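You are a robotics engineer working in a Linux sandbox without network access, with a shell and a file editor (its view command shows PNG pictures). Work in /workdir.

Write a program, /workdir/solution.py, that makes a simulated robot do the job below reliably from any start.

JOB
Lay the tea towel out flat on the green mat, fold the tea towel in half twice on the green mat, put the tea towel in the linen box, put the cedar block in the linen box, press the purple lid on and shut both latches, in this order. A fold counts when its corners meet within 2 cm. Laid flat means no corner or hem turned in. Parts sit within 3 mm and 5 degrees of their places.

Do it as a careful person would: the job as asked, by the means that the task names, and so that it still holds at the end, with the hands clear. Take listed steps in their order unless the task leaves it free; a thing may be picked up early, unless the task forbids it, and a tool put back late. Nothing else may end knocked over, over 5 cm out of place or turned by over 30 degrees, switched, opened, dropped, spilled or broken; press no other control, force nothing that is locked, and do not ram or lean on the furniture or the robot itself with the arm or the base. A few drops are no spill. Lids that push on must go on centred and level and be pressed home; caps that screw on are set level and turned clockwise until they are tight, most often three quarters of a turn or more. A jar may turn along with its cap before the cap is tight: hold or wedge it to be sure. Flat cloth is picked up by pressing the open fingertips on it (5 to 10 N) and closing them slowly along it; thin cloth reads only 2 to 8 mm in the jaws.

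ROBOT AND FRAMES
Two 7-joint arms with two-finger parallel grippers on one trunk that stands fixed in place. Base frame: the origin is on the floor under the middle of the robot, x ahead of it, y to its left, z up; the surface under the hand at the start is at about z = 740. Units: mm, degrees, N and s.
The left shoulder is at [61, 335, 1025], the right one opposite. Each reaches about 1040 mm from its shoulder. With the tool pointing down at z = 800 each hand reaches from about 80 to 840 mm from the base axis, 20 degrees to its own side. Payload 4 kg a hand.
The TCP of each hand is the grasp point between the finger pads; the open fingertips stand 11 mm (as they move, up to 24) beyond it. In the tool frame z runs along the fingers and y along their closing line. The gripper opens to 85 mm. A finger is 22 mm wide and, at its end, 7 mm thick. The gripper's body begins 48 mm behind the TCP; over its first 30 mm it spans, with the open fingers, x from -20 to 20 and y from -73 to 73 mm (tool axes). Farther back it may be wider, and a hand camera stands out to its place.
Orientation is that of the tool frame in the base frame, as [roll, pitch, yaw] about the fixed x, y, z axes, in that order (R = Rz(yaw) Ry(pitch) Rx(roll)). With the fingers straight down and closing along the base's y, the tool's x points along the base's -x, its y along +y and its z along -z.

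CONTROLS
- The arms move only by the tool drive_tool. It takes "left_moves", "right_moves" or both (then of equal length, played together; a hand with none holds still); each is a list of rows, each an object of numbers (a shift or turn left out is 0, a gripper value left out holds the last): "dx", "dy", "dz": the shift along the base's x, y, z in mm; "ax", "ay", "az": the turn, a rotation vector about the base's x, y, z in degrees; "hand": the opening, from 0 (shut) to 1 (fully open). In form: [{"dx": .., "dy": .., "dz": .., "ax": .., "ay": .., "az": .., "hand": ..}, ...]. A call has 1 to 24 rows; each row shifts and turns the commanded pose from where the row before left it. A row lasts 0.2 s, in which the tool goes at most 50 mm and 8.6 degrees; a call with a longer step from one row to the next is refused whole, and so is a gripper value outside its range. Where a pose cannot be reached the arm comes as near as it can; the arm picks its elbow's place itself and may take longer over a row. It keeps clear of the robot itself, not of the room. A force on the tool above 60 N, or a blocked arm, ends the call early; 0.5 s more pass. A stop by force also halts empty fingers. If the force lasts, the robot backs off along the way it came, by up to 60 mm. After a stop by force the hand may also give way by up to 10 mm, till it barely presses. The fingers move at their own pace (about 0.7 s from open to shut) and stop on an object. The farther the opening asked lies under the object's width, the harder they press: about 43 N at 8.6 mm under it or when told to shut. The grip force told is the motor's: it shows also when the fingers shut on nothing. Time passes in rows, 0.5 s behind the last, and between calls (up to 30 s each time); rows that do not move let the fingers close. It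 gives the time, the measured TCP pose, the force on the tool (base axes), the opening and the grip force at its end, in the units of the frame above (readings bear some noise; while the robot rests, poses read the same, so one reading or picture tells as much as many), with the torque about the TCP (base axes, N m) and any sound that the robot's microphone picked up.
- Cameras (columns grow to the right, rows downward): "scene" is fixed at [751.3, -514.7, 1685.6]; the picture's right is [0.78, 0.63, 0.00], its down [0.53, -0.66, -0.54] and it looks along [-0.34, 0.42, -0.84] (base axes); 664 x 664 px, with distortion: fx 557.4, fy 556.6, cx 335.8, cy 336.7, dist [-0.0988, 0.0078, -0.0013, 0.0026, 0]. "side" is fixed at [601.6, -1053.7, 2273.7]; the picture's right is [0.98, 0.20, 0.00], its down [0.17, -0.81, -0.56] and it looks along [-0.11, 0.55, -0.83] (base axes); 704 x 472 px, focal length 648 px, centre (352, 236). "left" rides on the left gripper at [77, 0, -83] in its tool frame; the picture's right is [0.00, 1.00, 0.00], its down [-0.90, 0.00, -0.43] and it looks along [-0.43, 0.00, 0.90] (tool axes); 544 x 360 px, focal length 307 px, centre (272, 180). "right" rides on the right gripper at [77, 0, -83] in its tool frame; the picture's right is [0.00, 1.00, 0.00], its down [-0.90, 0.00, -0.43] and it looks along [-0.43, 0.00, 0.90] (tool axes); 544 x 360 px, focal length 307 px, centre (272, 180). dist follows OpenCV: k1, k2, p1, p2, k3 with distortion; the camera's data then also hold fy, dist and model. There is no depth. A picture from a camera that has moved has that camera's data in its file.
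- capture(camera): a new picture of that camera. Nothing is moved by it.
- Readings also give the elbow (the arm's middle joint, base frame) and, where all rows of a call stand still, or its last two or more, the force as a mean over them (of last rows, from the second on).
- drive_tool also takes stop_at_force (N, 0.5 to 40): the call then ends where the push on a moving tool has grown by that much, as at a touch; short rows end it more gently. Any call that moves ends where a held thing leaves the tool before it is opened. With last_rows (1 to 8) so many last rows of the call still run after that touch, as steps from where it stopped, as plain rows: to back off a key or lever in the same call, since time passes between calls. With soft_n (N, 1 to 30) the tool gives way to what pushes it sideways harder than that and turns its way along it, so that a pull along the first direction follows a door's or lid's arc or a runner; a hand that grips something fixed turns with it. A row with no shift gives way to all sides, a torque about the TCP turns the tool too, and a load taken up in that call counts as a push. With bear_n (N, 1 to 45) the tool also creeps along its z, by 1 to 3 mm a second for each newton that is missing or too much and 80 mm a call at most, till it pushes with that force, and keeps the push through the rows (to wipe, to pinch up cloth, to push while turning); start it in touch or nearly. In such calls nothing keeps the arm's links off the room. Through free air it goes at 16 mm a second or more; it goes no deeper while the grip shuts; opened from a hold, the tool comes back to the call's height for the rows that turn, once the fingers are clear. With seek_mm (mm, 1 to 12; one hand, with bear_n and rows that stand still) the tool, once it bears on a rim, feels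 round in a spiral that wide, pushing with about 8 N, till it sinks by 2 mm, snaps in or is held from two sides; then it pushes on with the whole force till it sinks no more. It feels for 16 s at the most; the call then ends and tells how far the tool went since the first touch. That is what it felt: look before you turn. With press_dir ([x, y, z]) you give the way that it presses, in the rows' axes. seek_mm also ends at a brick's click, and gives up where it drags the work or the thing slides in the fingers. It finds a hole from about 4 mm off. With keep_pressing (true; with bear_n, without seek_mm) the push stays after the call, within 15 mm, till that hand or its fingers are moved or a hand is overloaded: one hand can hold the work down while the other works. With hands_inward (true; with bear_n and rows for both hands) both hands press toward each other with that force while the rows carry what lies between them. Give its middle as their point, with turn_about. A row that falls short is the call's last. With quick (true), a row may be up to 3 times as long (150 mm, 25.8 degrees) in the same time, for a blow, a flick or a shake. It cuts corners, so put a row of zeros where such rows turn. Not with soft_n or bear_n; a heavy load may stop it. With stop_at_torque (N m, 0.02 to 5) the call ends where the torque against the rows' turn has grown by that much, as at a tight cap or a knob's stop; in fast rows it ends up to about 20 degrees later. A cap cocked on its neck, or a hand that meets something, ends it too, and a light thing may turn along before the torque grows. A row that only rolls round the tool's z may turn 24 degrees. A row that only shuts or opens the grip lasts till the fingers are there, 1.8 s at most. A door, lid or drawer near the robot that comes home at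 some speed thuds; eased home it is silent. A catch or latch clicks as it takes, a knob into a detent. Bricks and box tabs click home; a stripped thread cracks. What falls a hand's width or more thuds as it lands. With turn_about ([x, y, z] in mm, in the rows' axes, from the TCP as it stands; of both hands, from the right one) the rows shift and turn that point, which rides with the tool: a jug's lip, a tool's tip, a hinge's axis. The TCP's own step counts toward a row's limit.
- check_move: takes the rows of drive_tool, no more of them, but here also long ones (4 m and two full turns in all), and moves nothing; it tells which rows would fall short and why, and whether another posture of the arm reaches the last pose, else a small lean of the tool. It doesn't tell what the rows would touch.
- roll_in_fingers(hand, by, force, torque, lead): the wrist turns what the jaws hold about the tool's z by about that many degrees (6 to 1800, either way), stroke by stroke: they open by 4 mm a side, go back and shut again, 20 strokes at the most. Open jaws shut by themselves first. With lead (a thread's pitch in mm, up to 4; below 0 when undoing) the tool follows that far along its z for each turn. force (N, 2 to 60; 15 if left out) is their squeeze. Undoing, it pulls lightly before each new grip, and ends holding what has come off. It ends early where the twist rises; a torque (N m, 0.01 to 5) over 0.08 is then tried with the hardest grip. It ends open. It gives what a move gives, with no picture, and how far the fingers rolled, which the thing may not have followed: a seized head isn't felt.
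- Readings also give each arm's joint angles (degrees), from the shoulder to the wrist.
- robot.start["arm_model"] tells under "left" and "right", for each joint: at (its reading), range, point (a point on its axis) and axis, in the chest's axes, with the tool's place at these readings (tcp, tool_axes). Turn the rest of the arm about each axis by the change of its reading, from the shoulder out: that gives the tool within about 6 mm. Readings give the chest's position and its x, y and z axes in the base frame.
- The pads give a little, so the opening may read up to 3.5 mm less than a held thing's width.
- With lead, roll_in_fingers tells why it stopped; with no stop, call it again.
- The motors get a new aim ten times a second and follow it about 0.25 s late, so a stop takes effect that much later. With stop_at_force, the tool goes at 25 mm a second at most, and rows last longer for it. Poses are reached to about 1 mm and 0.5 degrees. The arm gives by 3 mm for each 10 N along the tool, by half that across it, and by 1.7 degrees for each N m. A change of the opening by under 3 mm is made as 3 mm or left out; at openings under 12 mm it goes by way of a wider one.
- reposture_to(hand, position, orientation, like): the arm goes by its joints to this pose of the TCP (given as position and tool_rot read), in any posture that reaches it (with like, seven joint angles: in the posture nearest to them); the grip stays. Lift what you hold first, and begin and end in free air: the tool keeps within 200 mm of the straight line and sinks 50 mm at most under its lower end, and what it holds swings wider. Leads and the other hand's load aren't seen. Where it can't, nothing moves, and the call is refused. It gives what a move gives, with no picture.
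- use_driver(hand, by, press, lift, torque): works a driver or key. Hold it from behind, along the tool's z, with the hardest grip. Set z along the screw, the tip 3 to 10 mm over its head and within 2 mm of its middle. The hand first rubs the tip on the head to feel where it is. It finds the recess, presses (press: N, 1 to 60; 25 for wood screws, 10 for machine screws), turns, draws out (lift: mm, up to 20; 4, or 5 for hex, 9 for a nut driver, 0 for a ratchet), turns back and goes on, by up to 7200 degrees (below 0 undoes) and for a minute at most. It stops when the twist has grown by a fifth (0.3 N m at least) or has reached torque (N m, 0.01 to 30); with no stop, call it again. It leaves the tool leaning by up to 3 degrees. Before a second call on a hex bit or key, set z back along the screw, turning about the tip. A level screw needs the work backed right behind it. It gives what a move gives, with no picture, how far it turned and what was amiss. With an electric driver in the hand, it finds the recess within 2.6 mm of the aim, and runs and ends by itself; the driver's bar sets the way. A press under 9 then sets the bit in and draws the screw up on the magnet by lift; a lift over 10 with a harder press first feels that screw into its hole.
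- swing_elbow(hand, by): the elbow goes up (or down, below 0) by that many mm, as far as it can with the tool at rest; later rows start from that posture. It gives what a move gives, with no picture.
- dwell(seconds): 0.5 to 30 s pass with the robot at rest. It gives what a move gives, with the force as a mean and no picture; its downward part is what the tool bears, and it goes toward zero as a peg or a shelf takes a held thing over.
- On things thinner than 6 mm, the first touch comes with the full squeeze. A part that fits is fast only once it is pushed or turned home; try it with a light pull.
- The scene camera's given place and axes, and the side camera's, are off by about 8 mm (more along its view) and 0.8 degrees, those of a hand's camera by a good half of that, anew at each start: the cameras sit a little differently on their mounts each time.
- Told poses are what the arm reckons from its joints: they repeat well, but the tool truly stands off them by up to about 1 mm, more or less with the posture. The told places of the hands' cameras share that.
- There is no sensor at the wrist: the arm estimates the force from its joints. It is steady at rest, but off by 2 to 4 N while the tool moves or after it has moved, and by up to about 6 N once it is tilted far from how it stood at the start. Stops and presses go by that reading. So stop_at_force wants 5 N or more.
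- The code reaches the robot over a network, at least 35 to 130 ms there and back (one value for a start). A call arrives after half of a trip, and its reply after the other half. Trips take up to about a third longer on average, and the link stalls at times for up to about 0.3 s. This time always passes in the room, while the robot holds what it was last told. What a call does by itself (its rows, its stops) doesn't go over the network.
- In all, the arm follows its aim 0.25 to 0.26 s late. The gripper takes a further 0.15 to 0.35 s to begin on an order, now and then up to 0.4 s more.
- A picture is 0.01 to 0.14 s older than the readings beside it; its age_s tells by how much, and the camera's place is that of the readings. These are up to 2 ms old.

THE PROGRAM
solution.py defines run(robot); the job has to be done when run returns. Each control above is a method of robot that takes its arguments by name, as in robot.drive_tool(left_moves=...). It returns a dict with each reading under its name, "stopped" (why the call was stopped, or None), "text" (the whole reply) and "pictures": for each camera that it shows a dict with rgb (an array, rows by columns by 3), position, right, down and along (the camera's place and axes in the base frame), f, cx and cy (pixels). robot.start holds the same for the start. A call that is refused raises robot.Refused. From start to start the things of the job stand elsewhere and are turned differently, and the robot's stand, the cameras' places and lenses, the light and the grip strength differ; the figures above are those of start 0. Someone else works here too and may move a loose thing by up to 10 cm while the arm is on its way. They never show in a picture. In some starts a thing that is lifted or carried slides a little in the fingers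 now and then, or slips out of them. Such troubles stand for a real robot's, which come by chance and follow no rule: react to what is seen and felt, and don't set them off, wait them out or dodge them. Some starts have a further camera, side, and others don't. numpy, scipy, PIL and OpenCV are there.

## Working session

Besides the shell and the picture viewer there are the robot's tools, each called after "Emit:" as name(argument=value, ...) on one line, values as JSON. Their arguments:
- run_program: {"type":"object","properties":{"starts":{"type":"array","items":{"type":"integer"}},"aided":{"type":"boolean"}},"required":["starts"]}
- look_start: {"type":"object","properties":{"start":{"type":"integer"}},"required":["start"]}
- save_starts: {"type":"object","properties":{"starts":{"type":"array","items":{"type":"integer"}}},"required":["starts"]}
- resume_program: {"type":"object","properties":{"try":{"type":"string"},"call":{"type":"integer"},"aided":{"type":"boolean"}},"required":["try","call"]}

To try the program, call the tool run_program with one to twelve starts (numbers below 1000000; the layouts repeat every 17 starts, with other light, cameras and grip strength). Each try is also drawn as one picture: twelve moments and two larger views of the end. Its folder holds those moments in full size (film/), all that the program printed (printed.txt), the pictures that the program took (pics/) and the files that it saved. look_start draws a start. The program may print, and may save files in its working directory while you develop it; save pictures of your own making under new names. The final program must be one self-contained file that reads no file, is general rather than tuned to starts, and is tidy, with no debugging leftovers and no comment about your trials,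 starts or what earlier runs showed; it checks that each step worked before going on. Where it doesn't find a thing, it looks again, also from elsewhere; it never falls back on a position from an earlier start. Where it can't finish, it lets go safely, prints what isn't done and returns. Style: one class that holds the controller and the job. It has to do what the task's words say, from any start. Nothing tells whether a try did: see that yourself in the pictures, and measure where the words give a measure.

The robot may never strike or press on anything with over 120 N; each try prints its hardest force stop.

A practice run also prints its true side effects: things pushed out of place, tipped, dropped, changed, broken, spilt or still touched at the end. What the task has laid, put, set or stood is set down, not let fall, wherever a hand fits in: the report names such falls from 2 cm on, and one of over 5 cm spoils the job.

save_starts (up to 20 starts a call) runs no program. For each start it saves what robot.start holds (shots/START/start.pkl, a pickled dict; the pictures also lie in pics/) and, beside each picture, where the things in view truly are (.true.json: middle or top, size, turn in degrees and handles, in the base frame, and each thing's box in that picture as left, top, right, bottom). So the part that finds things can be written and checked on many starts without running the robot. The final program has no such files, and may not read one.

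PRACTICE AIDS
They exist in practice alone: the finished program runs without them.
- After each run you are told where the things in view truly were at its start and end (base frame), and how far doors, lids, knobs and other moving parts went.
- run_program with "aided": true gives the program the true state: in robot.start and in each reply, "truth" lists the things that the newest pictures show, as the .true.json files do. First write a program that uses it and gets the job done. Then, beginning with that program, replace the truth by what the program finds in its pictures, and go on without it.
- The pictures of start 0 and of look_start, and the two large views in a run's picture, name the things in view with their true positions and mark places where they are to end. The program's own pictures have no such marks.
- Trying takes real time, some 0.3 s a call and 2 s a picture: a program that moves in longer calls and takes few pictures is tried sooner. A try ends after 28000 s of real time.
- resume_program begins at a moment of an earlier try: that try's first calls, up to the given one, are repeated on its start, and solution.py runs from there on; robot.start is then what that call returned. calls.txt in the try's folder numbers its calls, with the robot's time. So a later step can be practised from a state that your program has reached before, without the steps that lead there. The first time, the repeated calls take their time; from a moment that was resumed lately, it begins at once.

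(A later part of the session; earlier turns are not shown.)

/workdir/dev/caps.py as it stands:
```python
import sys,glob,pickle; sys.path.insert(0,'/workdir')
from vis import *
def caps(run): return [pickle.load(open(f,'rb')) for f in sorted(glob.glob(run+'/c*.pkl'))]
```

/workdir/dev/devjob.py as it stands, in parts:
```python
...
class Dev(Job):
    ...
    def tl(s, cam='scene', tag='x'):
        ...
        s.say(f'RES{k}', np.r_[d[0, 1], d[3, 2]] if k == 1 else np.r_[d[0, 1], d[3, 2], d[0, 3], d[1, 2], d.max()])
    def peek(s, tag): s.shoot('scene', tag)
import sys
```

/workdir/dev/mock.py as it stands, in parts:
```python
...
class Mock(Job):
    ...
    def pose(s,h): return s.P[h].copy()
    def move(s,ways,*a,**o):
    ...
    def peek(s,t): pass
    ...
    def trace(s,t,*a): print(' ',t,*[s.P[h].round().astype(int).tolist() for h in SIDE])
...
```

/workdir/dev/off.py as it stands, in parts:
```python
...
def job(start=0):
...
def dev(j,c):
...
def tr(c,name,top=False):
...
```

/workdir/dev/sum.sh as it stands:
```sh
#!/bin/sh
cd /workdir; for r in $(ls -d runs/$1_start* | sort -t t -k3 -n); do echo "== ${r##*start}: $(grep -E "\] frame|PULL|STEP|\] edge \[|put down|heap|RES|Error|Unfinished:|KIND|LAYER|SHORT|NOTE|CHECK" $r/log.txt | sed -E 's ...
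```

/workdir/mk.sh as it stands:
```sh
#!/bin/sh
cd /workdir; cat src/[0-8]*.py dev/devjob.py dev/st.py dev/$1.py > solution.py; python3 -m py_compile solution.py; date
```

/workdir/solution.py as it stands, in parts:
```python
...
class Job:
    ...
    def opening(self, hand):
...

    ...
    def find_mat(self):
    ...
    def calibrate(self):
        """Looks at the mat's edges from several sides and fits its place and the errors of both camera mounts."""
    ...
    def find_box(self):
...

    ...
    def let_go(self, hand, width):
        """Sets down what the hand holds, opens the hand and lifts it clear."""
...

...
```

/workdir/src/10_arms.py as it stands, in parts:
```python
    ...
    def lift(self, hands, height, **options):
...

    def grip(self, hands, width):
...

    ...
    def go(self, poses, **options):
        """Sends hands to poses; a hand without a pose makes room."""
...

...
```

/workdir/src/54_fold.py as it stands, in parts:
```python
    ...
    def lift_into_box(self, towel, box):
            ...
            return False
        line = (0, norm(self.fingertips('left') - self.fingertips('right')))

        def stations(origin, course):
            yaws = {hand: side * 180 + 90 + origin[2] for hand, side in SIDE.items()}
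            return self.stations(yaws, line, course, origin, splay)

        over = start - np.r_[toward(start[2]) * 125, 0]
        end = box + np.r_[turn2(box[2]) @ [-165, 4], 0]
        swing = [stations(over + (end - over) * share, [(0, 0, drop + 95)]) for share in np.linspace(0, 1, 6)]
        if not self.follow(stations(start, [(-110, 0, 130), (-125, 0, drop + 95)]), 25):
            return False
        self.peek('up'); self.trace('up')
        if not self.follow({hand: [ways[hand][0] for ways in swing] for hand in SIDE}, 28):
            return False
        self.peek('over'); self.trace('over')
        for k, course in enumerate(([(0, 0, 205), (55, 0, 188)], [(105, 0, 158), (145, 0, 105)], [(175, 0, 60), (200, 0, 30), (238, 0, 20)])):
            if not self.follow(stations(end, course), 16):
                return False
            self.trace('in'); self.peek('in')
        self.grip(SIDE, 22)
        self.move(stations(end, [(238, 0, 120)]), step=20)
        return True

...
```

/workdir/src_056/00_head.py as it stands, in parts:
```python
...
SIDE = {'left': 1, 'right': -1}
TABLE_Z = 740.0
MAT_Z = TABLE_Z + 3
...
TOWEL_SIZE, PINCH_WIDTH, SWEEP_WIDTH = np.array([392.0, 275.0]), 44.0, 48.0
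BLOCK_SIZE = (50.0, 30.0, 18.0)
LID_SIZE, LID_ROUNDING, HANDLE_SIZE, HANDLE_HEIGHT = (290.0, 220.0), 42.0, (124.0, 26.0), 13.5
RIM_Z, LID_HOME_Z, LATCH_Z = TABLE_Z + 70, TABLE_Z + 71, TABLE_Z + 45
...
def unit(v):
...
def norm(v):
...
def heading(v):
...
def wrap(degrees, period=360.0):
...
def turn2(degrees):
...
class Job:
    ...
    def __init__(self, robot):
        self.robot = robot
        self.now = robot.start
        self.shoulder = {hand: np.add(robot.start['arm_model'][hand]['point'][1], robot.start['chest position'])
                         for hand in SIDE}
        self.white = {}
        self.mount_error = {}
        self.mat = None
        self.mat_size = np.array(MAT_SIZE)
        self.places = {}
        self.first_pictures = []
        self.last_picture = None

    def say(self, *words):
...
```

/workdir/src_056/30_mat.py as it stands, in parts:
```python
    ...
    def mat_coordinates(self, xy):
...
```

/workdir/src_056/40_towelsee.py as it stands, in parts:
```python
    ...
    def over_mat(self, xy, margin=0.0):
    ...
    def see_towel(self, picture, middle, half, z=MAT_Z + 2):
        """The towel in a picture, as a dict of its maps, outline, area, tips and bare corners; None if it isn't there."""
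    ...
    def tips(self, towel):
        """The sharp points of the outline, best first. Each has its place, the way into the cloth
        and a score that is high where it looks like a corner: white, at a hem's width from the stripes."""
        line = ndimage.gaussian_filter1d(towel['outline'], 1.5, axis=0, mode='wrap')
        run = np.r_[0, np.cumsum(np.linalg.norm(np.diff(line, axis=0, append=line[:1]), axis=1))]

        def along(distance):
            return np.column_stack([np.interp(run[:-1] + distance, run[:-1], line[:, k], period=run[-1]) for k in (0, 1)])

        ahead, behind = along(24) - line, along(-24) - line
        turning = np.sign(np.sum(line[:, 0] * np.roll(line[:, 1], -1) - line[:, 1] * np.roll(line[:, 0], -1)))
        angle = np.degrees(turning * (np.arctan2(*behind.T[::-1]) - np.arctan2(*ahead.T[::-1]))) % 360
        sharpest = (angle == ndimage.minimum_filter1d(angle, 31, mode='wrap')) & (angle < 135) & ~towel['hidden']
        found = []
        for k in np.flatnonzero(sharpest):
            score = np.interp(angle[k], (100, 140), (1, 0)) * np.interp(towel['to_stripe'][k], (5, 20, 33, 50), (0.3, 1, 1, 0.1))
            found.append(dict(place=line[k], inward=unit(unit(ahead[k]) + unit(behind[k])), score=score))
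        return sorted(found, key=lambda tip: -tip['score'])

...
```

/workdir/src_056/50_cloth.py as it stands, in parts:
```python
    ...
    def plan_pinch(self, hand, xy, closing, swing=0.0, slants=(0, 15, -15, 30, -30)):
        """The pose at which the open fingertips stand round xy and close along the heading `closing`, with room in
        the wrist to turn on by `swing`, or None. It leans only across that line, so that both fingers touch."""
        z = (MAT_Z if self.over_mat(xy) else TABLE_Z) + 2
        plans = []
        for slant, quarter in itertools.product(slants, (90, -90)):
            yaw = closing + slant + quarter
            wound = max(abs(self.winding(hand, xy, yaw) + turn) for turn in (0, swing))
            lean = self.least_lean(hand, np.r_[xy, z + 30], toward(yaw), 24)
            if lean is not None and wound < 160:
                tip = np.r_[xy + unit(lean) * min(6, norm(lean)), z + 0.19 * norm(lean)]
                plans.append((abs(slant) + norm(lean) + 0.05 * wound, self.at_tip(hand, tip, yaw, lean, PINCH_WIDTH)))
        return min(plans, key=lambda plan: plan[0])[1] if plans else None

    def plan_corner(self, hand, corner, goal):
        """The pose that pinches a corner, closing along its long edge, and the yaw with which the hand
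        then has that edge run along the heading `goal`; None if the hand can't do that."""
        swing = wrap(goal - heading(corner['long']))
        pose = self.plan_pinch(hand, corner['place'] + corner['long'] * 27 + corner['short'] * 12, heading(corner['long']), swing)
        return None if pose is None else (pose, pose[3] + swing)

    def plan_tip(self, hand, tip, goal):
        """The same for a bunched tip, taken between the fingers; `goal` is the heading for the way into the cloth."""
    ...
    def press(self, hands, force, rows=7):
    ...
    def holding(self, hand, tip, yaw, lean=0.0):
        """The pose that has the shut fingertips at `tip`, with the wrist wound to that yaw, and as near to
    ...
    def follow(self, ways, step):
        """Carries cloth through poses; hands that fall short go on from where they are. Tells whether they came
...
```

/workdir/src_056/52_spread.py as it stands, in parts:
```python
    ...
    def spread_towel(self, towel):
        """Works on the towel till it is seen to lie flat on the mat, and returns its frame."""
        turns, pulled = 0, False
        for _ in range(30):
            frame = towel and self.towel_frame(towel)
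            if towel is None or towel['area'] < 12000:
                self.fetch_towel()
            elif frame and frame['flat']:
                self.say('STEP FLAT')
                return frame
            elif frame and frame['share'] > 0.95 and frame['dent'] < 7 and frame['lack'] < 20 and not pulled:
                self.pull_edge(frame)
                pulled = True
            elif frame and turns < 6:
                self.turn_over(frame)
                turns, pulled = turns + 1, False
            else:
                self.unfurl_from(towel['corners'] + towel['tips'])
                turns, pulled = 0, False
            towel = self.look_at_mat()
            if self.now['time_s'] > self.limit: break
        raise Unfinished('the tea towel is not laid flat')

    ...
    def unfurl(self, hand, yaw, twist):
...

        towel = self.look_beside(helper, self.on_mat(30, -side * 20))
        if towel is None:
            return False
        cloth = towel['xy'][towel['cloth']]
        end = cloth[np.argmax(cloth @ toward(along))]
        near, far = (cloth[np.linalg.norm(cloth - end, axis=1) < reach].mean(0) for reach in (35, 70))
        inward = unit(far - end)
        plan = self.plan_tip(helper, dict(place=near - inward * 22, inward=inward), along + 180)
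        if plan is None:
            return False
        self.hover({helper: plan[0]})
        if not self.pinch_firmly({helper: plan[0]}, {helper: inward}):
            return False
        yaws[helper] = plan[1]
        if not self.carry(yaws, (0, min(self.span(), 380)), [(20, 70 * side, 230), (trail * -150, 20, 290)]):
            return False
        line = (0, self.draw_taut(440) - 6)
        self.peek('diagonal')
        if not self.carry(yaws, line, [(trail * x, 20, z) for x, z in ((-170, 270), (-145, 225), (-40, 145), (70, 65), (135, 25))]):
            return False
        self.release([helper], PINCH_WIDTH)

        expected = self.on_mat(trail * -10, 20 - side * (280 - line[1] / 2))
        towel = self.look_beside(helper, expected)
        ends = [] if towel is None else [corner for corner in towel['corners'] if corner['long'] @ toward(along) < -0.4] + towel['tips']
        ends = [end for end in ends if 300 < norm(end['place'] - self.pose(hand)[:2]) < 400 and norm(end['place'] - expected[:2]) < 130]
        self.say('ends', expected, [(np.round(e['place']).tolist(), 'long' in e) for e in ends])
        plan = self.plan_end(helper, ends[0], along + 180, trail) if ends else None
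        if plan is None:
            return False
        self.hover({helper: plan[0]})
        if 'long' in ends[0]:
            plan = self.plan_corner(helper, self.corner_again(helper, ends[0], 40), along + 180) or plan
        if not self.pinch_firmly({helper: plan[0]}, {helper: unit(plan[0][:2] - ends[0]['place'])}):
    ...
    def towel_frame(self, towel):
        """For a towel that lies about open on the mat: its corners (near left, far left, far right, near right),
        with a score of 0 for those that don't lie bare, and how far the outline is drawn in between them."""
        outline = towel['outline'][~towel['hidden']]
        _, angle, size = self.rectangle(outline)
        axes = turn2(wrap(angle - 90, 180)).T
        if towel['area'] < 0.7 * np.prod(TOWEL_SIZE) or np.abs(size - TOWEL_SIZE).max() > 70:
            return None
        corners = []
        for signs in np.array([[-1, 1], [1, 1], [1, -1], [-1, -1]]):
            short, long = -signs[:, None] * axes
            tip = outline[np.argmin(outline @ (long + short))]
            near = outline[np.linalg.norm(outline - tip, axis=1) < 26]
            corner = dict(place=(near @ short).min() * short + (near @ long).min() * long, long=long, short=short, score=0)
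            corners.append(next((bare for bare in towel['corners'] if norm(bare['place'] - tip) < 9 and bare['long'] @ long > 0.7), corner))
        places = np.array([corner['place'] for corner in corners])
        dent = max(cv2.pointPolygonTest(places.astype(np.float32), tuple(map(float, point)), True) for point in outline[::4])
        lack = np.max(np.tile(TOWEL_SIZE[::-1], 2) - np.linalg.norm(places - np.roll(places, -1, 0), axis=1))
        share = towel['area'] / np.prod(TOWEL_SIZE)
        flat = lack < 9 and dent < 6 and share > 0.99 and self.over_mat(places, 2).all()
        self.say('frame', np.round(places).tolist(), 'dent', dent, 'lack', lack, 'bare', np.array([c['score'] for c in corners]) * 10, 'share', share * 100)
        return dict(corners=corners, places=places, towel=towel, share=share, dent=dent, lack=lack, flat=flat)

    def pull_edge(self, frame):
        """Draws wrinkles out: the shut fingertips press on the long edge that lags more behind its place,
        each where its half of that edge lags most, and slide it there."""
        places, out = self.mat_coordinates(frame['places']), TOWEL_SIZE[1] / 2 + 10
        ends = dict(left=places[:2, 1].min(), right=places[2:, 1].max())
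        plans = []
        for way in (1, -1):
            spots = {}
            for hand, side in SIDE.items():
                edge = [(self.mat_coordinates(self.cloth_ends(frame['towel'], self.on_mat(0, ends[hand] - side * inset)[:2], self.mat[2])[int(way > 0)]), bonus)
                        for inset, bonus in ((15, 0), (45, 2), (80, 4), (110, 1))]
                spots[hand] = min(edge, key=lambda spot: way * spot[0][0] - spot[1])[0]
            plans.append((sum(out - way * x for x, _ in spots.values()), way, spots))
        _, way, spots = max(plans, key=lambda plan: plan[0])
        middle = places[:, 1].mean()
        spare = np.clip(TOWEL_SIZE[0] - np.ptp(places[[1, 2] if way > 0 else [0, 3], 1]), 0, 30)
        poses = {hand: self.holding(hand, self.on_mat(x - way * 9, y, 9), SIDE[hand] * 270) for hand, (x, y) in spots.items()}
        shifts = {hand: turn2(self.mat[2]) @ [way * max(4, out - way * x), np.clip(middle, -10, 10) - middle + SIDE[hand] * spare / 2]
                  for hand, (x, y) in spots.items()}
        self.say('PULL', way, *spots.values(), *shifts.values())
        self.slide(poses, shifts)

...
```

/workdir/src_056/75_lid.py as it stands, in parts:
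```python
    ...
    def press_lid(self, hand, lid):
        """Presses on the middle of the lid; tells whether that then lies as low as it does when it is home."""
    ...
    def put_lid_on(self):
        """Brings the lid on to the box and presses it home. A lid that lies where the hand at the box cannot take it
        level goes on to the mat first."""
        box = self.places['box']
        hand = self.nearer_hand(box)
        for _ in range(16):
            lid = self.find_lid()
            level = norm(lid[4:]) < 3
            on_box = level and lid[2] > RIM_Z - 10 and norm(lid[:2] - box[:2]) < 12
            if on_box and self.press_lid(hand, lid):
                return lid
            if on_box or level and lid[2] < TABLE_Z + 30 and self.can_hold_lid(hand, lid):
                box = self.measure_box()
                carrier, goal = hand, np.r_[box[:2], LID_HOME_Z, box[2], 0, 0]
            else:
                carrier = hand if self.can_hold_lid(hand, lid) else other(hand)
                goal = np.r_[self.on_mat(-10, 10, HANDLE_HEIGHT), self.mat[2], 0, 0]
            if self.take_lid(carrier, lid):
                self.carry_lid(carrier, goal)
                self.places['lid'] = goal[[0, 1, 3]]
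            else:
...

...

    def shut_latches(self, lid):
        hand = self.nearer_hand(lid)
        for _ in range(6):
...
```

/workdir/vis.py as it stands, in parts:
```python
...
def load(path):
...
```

View /workdir/v/a.png

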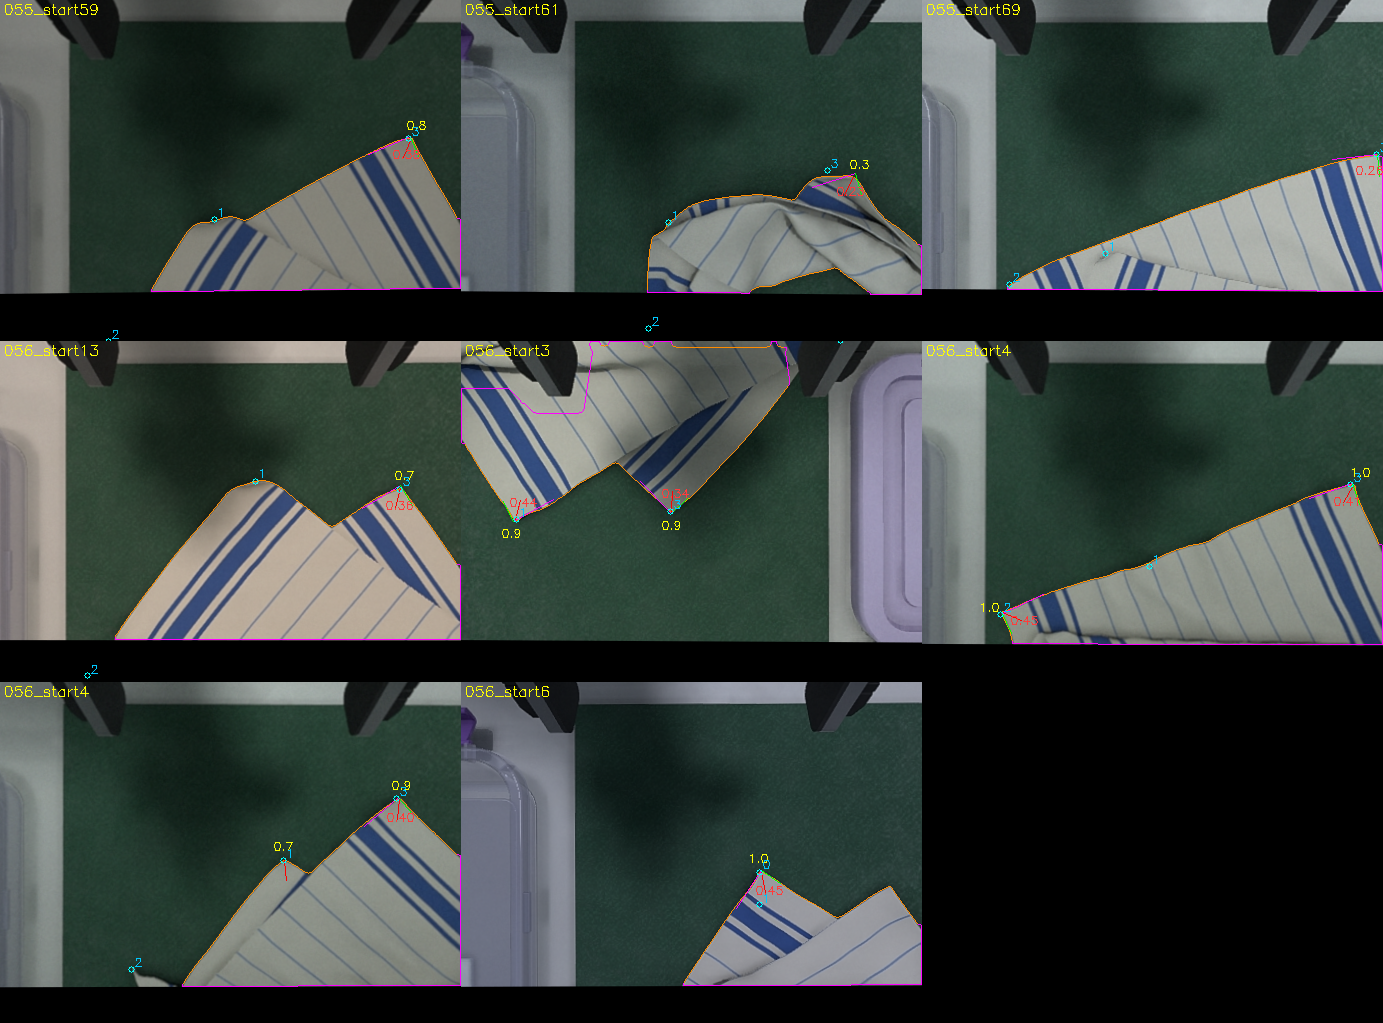

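```bash
cd /workdir && python3 - <<'E'
def sub(f,a,b):
    s=open(f).read(); assert s.count(a)==1,(f,a,s.count(a)); open(f,'w').write(s.replace(a,b))
sub('src/40_towelsee.py','(angle < 135)','(angle < 148)')
f='src/52_spread.py'
sub(f,'if 300 < norm(','if 280 < norm(')
sub(f,'''        plan = self.plan_tip(helper, dict(place=near - inward * 22, inward=inward), along + 180)
        if plan is None:''','''        plan = self.plan_tip(helper, dict(place=near - inward * 22, inward=inward), along + 180)
        if plan is None or norm(near - self.pose(hand)[:2]) < 200:''')
sub(f,'''        turns, pulled = 0, False
        for _ in range(30):''','''        turns, tried = 0, set()
        for _ in range(40):''')
sub(f,'''            elif frame and frame['share'] > 0.95 and frame['dent'] < 7 and frame['lack'] < 20 and not pulled:
                self.pull_edge(frame)
                pulled = True
''','''            elif frame and frame['share'] > 0.96 and frame['cut'] and 'iron' not in tried:
                self.iron_corners(frame['cut'])
                tried.add('iron')
            elif frame and frame['share'] > 0.95 and frame['dent'] < 7 and frame['lack'] < 20 and not frame['cut'] and 'pull' not in tried:
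                self.pull_edge(frame)
                tried.add('pull')
''')
sub(f,'turns, pulled = turns + 1, False','turns, tried = turns + 1, set()')
sub(f,'turns, pulled = 0, False','turns, tried = 0, set()')
sub(f,'''        flat = lack < 9 and dent < 6 and share > 0.99 and self.over_mat(places, 2).all()
''','''        corners = [dict(corner, gap=np.linalg.norm(outline - corner['place'], axis=1).min()) for corner in corners]
        cut = [corner for corner in corners if corner['gap'] > 6]
        flat = lack < 9 and dent < 6 and share > 0.99 and not cut and self.over_mat(places, 2).all()
''')
sub(f,"'share', share * 100)","'share', share * 100, 'gaps', np.array([c['gap'] for c in corners]))")
sub(f,'lack=lack, flat=flat)','lack=lack, cut=cut, flat=flat)')
sub(f,'''    def pull_edge(self, frame):''','''    def iron_corners(self, corners):
        """Strokes corners that stand up or lie turned over on top outward with the shut fingertips, and presses them down."""
        for corner in corners:
            out = -unit(corner['long'] + corner['short'])
            hand = 'left' if self.mat_coordinates(corner['place'])[1] > 0 else 'right'
            yaw = SIDE[hand] * 180 + wrap(heading(out) + 90, 180)
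            reach = 2 * min(corner['gap'], 30) + 20
            way = [self.holding(hand, np.r_[corner['place'] - out * inset, MAT_Z + z], yaw) for inset, z in ((reach, 50), (reach, 5), (7, 5))]
            self.say('IRON', hand, corner['place'], corner['gap'])
            self.go({hand: way[0]}, opening={hand: 0})
            self.move({hand: way[1]}, step=20)
            self.move({hand: way[2]}, step=8)
            self.press([hand], 6, 3)
            self.lift([hand], 60, step=30)

    def pull_edge(self, frame):''')
f='src/50_cloth.py'
sub(f,'''        z = (MAT_Z if self.over_mat(xy) else TABLE_Z) + 2
''','''        if self.beside_box_wall(xy):
            return None
        z = (MAT_Z if self.over_mat(xy) else TABLE_Z) + 2
''')
sub(f,'''    def plan_corner(self''','''    def beside_box_wall(self, xy):
        """Whether a hand that comes down there would push the box."""
        box = self.places['box']
        return abs(np.max(np.abs((xy - box[:2]) @ turn2(box[2])) - np.array(BOX_SIZE) / 2)) < 48

    def plan_corner(self''')
sub('src/00_head.py','BLOCK_SIZE = (50.0, 30.0, 18.0)','BLOCK_SIZE, BOX_SIZE = (50.0, 30.0, 18.0), (282.0, 212.0)')
f='src/54_fold.py'
sub(f,'[-165, 4]','[-165, 0]')
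sub(f,'''        for k, course in enumerate(([(0, 0, 205), (55, 0, 188)], [(105, 0, 158), (145, 0, 105)], [(175, 0, 60), (200, 0, 30), (238, 0, 20)])):
            if not self.follow(stations(end, course), 16):
                return False
            self.trace('in'); self.peek('in')
        self.grip(SIDE, 22)
        self.move(stations(end, [(238, 0, 120)]), step=20)''','''        if not self.follow(stations(end, [(0, 18, 205), (55, 18, 188), (105, 16, 158), (145, 13, 105), (175, 10, 60), (200, 8, 30), (236, 6, 20)]), 16):
            return False
        self.trace('in'); self.peek('in')
        self.grip(SIDE, 22)
        self.move(stations(end, [(236, 6, 120)]), step=20)''')
sub(f,'[(0, 0, drop + 95)]) for share','[(0, 18 * share, drop + 95)]) for share')
E
cat dev/t_fr.py | head -30; cat dev/mock.py | head -70
```

```text
import re,glob,numpy as np,json,sys
# per frame: seen dent/lack/share against the true edge lacks, corner heights, lies_open
for r in sorted(glob.glob(f'runs/{sys.argv[1]}*')):
    last=None; act=''
    for l in open(r+'/log.txt'):
        m=re.search(r'cap (\d+) \w+ look_at_mat (\[\[\S+) (\S+) (\S+)',l)
        if m: last=m
        m=re.search(r'\] (KIND \d|PULL|TURN|slid)',l)
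        if m: act=m.group(1)
        m=re.search(r'dent (\S+) lack (\S+) bare (\[.*\]) share (\S+)',l)
        if m and last and float(m.group(2))<float(sys.argv[2]):
            c=np.array(json.loads(last.group(2))); d=np.linalg.norm(c[:,None,:2]-c[:,:2],axis=2)
            print(r[-2:],last.group(1),act,'d',m.group(1),'l',m.group(2),'s',m.group(4),'bare',np.round(json.loads(m.group(3))).astype(int),'| true',np.round([394-d[0,1],394-d[2,3],276-d[0,3],276-d[1,2]]).astype(int),'h',c[:,2]-744,last.group(3),'top',float(last.group(4))-744)
import sys; sys.path.insert(0,'/workdir/dev')
from off import *
class Mock(Job):
    def __init__(s,mat):
        Job.__init__(s,types.SimpleNamespace(start=pickle.load(open('/workdir/shots/0/start.pkl','rb')))); s.mat=np.array(mat,float); s.P={h:s.rest_pose(h) for h in SIDE}; s.log=[]
    def pose(s,h): return s.P[h].copy()
    def move(s,ways,*a,**o):
        for h,w in ways.items():
            for p in np.atleast_2d(w):
                if not s.reaches(h,p[:3],p[4:]): print('   NOREACH',h,p.round())
                wd=SIDE[h]*(p[3]-s.bearing(h,p))
                if not 8<wd<345: print('   WOUND',h,p.round(),round(wd))
            s.P[h]=np.atleast_2d(w)[-1].astype(float)
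        return True
    def drive(s,rows,**o): return True
    def send(s,p,**o): return s.move(p)
    def sweep(s,ways): s.move({h:w[-1][0] for h,w in ways.items()})
    def holds_cloth(s,h): return True
    def layer_left(s,*a): return False
    def look_close(s,h): return s.T
    def corner_again(s,h,c,w): return c
    def draw_taut(s,l): return l
    def peek(s,t): pass
    def say(s,*a): pass
    def trace(s,t,*a): print(' ',t,*[s.P[h].round().astype(int).tolist() for h in SIDE])
def rect(j,mid,size):
    xy=j.grid(j.mat[:2],(230,290)); c=np.all(np.abs(xy-mid)<np.array(size)/2,axis=2); o=xy[c&~ndimage.binary_erosion(c)]
    return dict(xy=xy,cloth=c,outline=o,area=c.sum(),hidden=np.zeros(len(o),bool),corners=[])
if __name__=='__main__':
  for mat in ((390,-20,0),(390,30,0),(490,-20,0),(490,30,0)):
    j=Mock(mat); print(mat); j.T=rect(j,j.mat[:2]+[-72,-17],(144,204)); print(j.lift_into_box(j.T,j.mat+[35,-348,0]))
    j=Mock(mat); j.trace=lambda *a:0; j.T=rect(j,j.mat[:2]+[0,-17],(284,204)); print(j.fold_sides(j.T))
    j=Mock(mat); j.trace=lambda *a:0; j.T=rect(j,j.mat[:2]+[-8,0],(276,394)); j.turn_over(j.towel_frame(j.T)); print(j.P['left'].round())
```

```bash
cd /workdir && sed -i "s/s.log=\[\]/s.log=[]; s.places['box']=s.mat+[35,-348,0]/" dev/mock.py && python3 dev/mock.py 2>&1 | head -50; python3 - <<'E'
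import sys,re; sys.path.insert(0,'/workdir/dev')
from off import *
for r in sorted(glob.glob('runs/05[67]_start*')):
    for f in sorted(glob.glob(r+'/c*.pkl')):
        c=pickle.load(open(f,'rb')); T=tr(c,'tea towel')
        if not T or c['tag']!='look_at_mat' or T['lies_open']<0.9: continue
        j=job(0); j.say=lambda *a:0; p=dev(j,c); t=j.see_towel(p,j.mat[:2],(230,290)); fr=j.towel_frame(t)
        if not fr or fr['share']<0.96: continue
        C=np.array(T['own_corners'],float); o=[]
        for k in fr['corners']:
            i=np.argmin(np.linalg.norm(C[:,:2]-k['place'],axis=1)); o.append(f"{i}:g{k['gap']:.0f}/t{norm(C[i,:2]-k['place']):.0f}h{C[i,2]-744:.0f}")
        print(r[-2:],f[-7:-4],f"d{fr['dent']:.0f} l{fr['lack']:.0f}",*o,fr['flat'])
E
```

```text
(390, -20, 0)
  swept [377, -101, 774, 180, -22, 10] [265, -101, 773, -180, 6, 10]
  up [377, -13, 1022, 180, -22, 0] [265, -13, 1024, -180, 6, 0]
  over [260, -291, 1022, 270, 0, -22] [260, -403, 1024, -90, 0, 6]
  in [496, -303, 785, 270, 0, -22] [496, -415, 787, -90, 0, 6]
True
True
[485. 168. 885.  90.   0.   0.]
(390, 30, 0)
  swept [377, -51, 774, 180, -22, 10] [265, -51, 773, -180, 6, 10]
  up [377, 37, 1022, 180, -22, 0] [265, 37, 1024, -180, 6, 0]
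  over [260, -241, 1022, 270, 0, -22] [260, -353, 1024, -90, 0, 6]
  in [496, -253, 785, 270, 0, -22] [496, -365, 787, -90, 0, 6]
True
True
[485. 218. 885.  90.   0.   0.]
(490, -20, 0)
   NOREACH left [ 477. -101.  774.  180.  -22.   10.]
  swept [477, -101, 774, 180, -22, 10] [365, -101, 773, -180, 6, 10]
   NOREACH left [ 477.  -13. 1022.  180.  -22.   -0.]
  up [477, -13, 1022, 180, -22, 0] [365, -13, 1024, -180, 6, 0]
   NOREACH left [ 477.  -13. 1022.  180.  -22.   -0.]
  over [360, -291, 1022, 270, 0, -22] [360, -403, 1024, -90, 0, 6]
  in [594, -301, 784, 270, 5, -28] [596, -415, 787, -90, 0, 6]
True
True
[585. 168. 885.  90.   0.   0.]
(490, 30, 0)
  swept [477, -51, 774, 180, -22, 10] [365, -51, 773, -180, 6, 10]
  up [477, 37, 1022, 180, -22, 0] [365, 37, 1024, -180, 6, 0]
  over [360, -241, 1022, 270, 0, -22] [360, -353, 1024, -90, 0, 6]
  in [595, -252, 785, 270, 1, -23] [596, -365, 787, -90, 0, 6]
True
True
[585. 218. 885.  90.   0.   0.]
t1 020 d3 l3 0:g2/t1h0 3:g2/t2h0 2:g2/t2h3 1:g1/t1h1 True
t1 047 d4 l5 2:g0/t2h0 1:g0/t8h14 0:g2/t2h7 3:g1/t2h0 True
10 020 d9 l7 0:g4/t4h0 3:g4/t4h-3 2:g2/t2h2 1:g1/t2h8 False
10 024 d6 l5 3:g0/t1h1 0:g2/t2h6 1:g2/t0h0 2:g1/t1h4 True
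10 045 d5 l2 1:g3/t5h0 2:g2/t2h7 3:g1/t4h14 0:g1/t1h4 True
11 024 d9 l5 3:g2/t8h0 0:g0/t6h8 1:g13/t17h0 2:g0/t8h0 False
11 032 d11 l23 3:g7/t4h0 0:g2/t6h12 1:g16/t47h17 2:g5/t1h0 False
15 034 d2 l7 3:g2/t4h8 0:g1/t6h16 1:g0/t5h13 2:g1/t2h0 True
16 020 d5 l2 0:g1/t2h0 3:g1/t2h0 2:g2/t8h10 1:g0/t3h2 True
t3 020 d7 l16 0:g0/t2h0 3:g4/t6h0 2:g3/t5h3 1:g1/t3h5 False
t3 024 d0 l3 3:g1/t5h10 0:g1/t5h8 1:g1/t8h15 2:g1/t2h11 True
t4 034 d5 l11 3:g2/t3h0 0:g0/t5h5 1:g1/t10h15 2:g1/t1h1 False
t4 035 d4 l10 3:g1/t2h0 0:g1/t4h5 1:g1/t10h15 2:g2/t1h0 False
56 020 d9 l1 0:g0/t1h0 3:g13/t20h0 2:g2/t4h13 1:g0/t2h8 False
56 024 d8 l17 3:g5/t9h10 0:g2/t4h10 1:g2/t3h0 2:g1/t1h0 False
56 028 d9 l7 0:g1/t1h0 3:g13/t15h0 2:g2/t6h14 1:g0/t5h15 False
56 032 d5 l13 3:g6/t9h10 0:g2/t1h6 1:g3/t2h0 2:g1/t2h0 False
56 033 d4 l9 3:g6/t9h10 0:g3/t1h6 1:g3/t3h0 2:g1/t1h0 True
t6 020 d7 l7 0:g2/t1h0 3:g11/t13h0 2:g1/t9h16 1:g1/t3h0 False
t6 021 d6 l1 0:g3/t1h0 3:g9/t9h0 2:g1/t8h13 1:g2/t3h0 False
68 020 d3 l14 0:g3/t7h0 3:g5/t7h0 2:g2/t7h17 1:g0/t6h1 False
68 021 d5 l11 0:g6/t6h0 3:g5/t6h0 2:g2/t4h14 1:g0/t8h1 False
68 025 d11 l3 3:g17/t28h0 0:g4/t8h3 1:g1/t5h12 2:g1/t2h0 False
68 029 d4 l11 0:g1/t7h3 3:g6/t17h14 2:g2/t6h17 1:g1/t7h0 False
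68 030 d4 l7 0:g1/t4h3 3:g6/t17h14 2:g1/t4h9 1:g2/t2h0 True
82 020 d9 l0 0:g1/t1h0 3:g10/t27h0 2:g2/t4h1 1:g1/t2h2 False
82 024 d8 l-0 3:g12/t19h12 0:g1/t5h8 1:g2/t5h11 2:g2/t1h7 False
82 028 d9 l4 0:g1/t2h0 3:g12/t22h0 2:g2/t3h6 1:g1/t0h0 False
82 032 d8 l4 3:g14/t20h10 0:g2/t2h6 1:g1/t8h14 2:g1/t2h5 False
82 036 d10 l4 0:g0/t2h1 3:g13/t22h0 2:g2/t5h2 1:g2/t3h0 False
82 040 d10 l0 3:g14/t20h9 0:g2/t2h5 1:g1/t7h13 2:g1/t1h7 False
82 006 d7 l-1 3:g0/t5h11 0:g2/t4h8 1:g1/t4h10 2:g2/t1h7 False
```

```bash
cd /workdir && python3 - <<'E'
def sub(f,a,b):
    s=open(f).read(); assert s.count(a)==1,(f,a,s.count(a)); open(f,'w').write(s.replace(a,b))
f='src/52_spread.py'
sub(f,"corner['gap'] > 6]","corner['gap'] > 4.6]")
sub(f,"lack < 9 and dent < 6 and","lack < 9 and dent < 8 and")
sub(f,"frame['dent'] < 7 and frame['lack'] < 20","frame['dent'] < 10 and frame['lack'] < 20")
sub(f,'''            if self.now['time_s'] > self.limit: break
''','')
sub(f,'''                return frame
''','''                return frame
            elif self.tired(): pass
''')
f='src/75_lid.py'
sub(f,'''            if on_box and self.press_lid(hand, lid):
                return lid
''','''            if on_box and self.press_lid(hand, lid):
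                self.places['lid'] = lid[[0, 1, 3]]
                return
''')
sub(f,'''    def shut_latches(self, lid):
''','''    def shut_latches(self):
        lid = np.insert(self.places['lid'], 2, LID_HOME_Z)
''')
open('src/80_job.py','w').write('''
    # ---------------------------------------------------------------- the whole job

    def get_ready(self):
        self.find_mat()
        self.calibrate()
        self.find_box()

    def stand_back(self):
        """Sets down whatever the hands hold, and takes them away."""
        for hand in SIDE:
            if self.opening(hand) > 0.6 and self.now[hand + '_gripper_force'] > 2:
                self.let_go(hand, self.opening(hand) + 25)
        self.go({})

    def work(self):
        """Does the steps in their order; one that fails is begun anew, twice at the most."""
        steps = [('find the mat and the box', self.get_ready),
                 ('lay the tea towel flat, fold it twice and put it in the box', self.pack_towel),
                 ('put the cedar block in the box', self.pack_block),
                 ('press the lid on', self.put_lid_on),
                 ('shut both latches', self.shut_latches)]
        failures = 0
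        while steps and failures < 3:
            try:
                steps[0][1]()
                self.say('STEP done', steps[0][0][:14])
                steps, failures = steps[1:], 0
            except (Unfinished, self.robot.Refused) as trouble:
                print('Trouble:', trouble)
                self.say('STEP trouble', trouble)
                failures += 1
                self.stand_back()
        self.stand_back()
        print('Not done: ' + '; '.join(words for words, _ in steps) if steps else 'The job is done.')
''')
sub('dev/devjob.py',"    def peek(s, tag)","""    def tired(s):
        if s.now['time_s'] > s.limit: raise TimeoutError
    def peek(s, tag)""")
E
sed -i 's/^        self.last_picture = None$/        self.last_picture = None/' src/00_head.py
cat > dev/e59.py <<'E'
def run(robot):
    s = Dev(robot); s.limit = 480
    try:
        s.work(); s.tl()
    except Exception:
        import traceback; s.say(traceback.format_exc()[-600:])
E
sed -i 's/PULL|STEP|/PULL|IRON|STEP|/; s#s/^\[0-9\]+ PULL.\*/P/;#s/^[0-9]+ PULL.*/P/; s/^[0-9]+ IRON.*/I/;#' dev/sum.sh; ./mk.sh e59; python3 -m pyflakes solution.py 2>/dev/null | head
```

```text
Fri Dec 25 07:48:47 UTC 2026
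```

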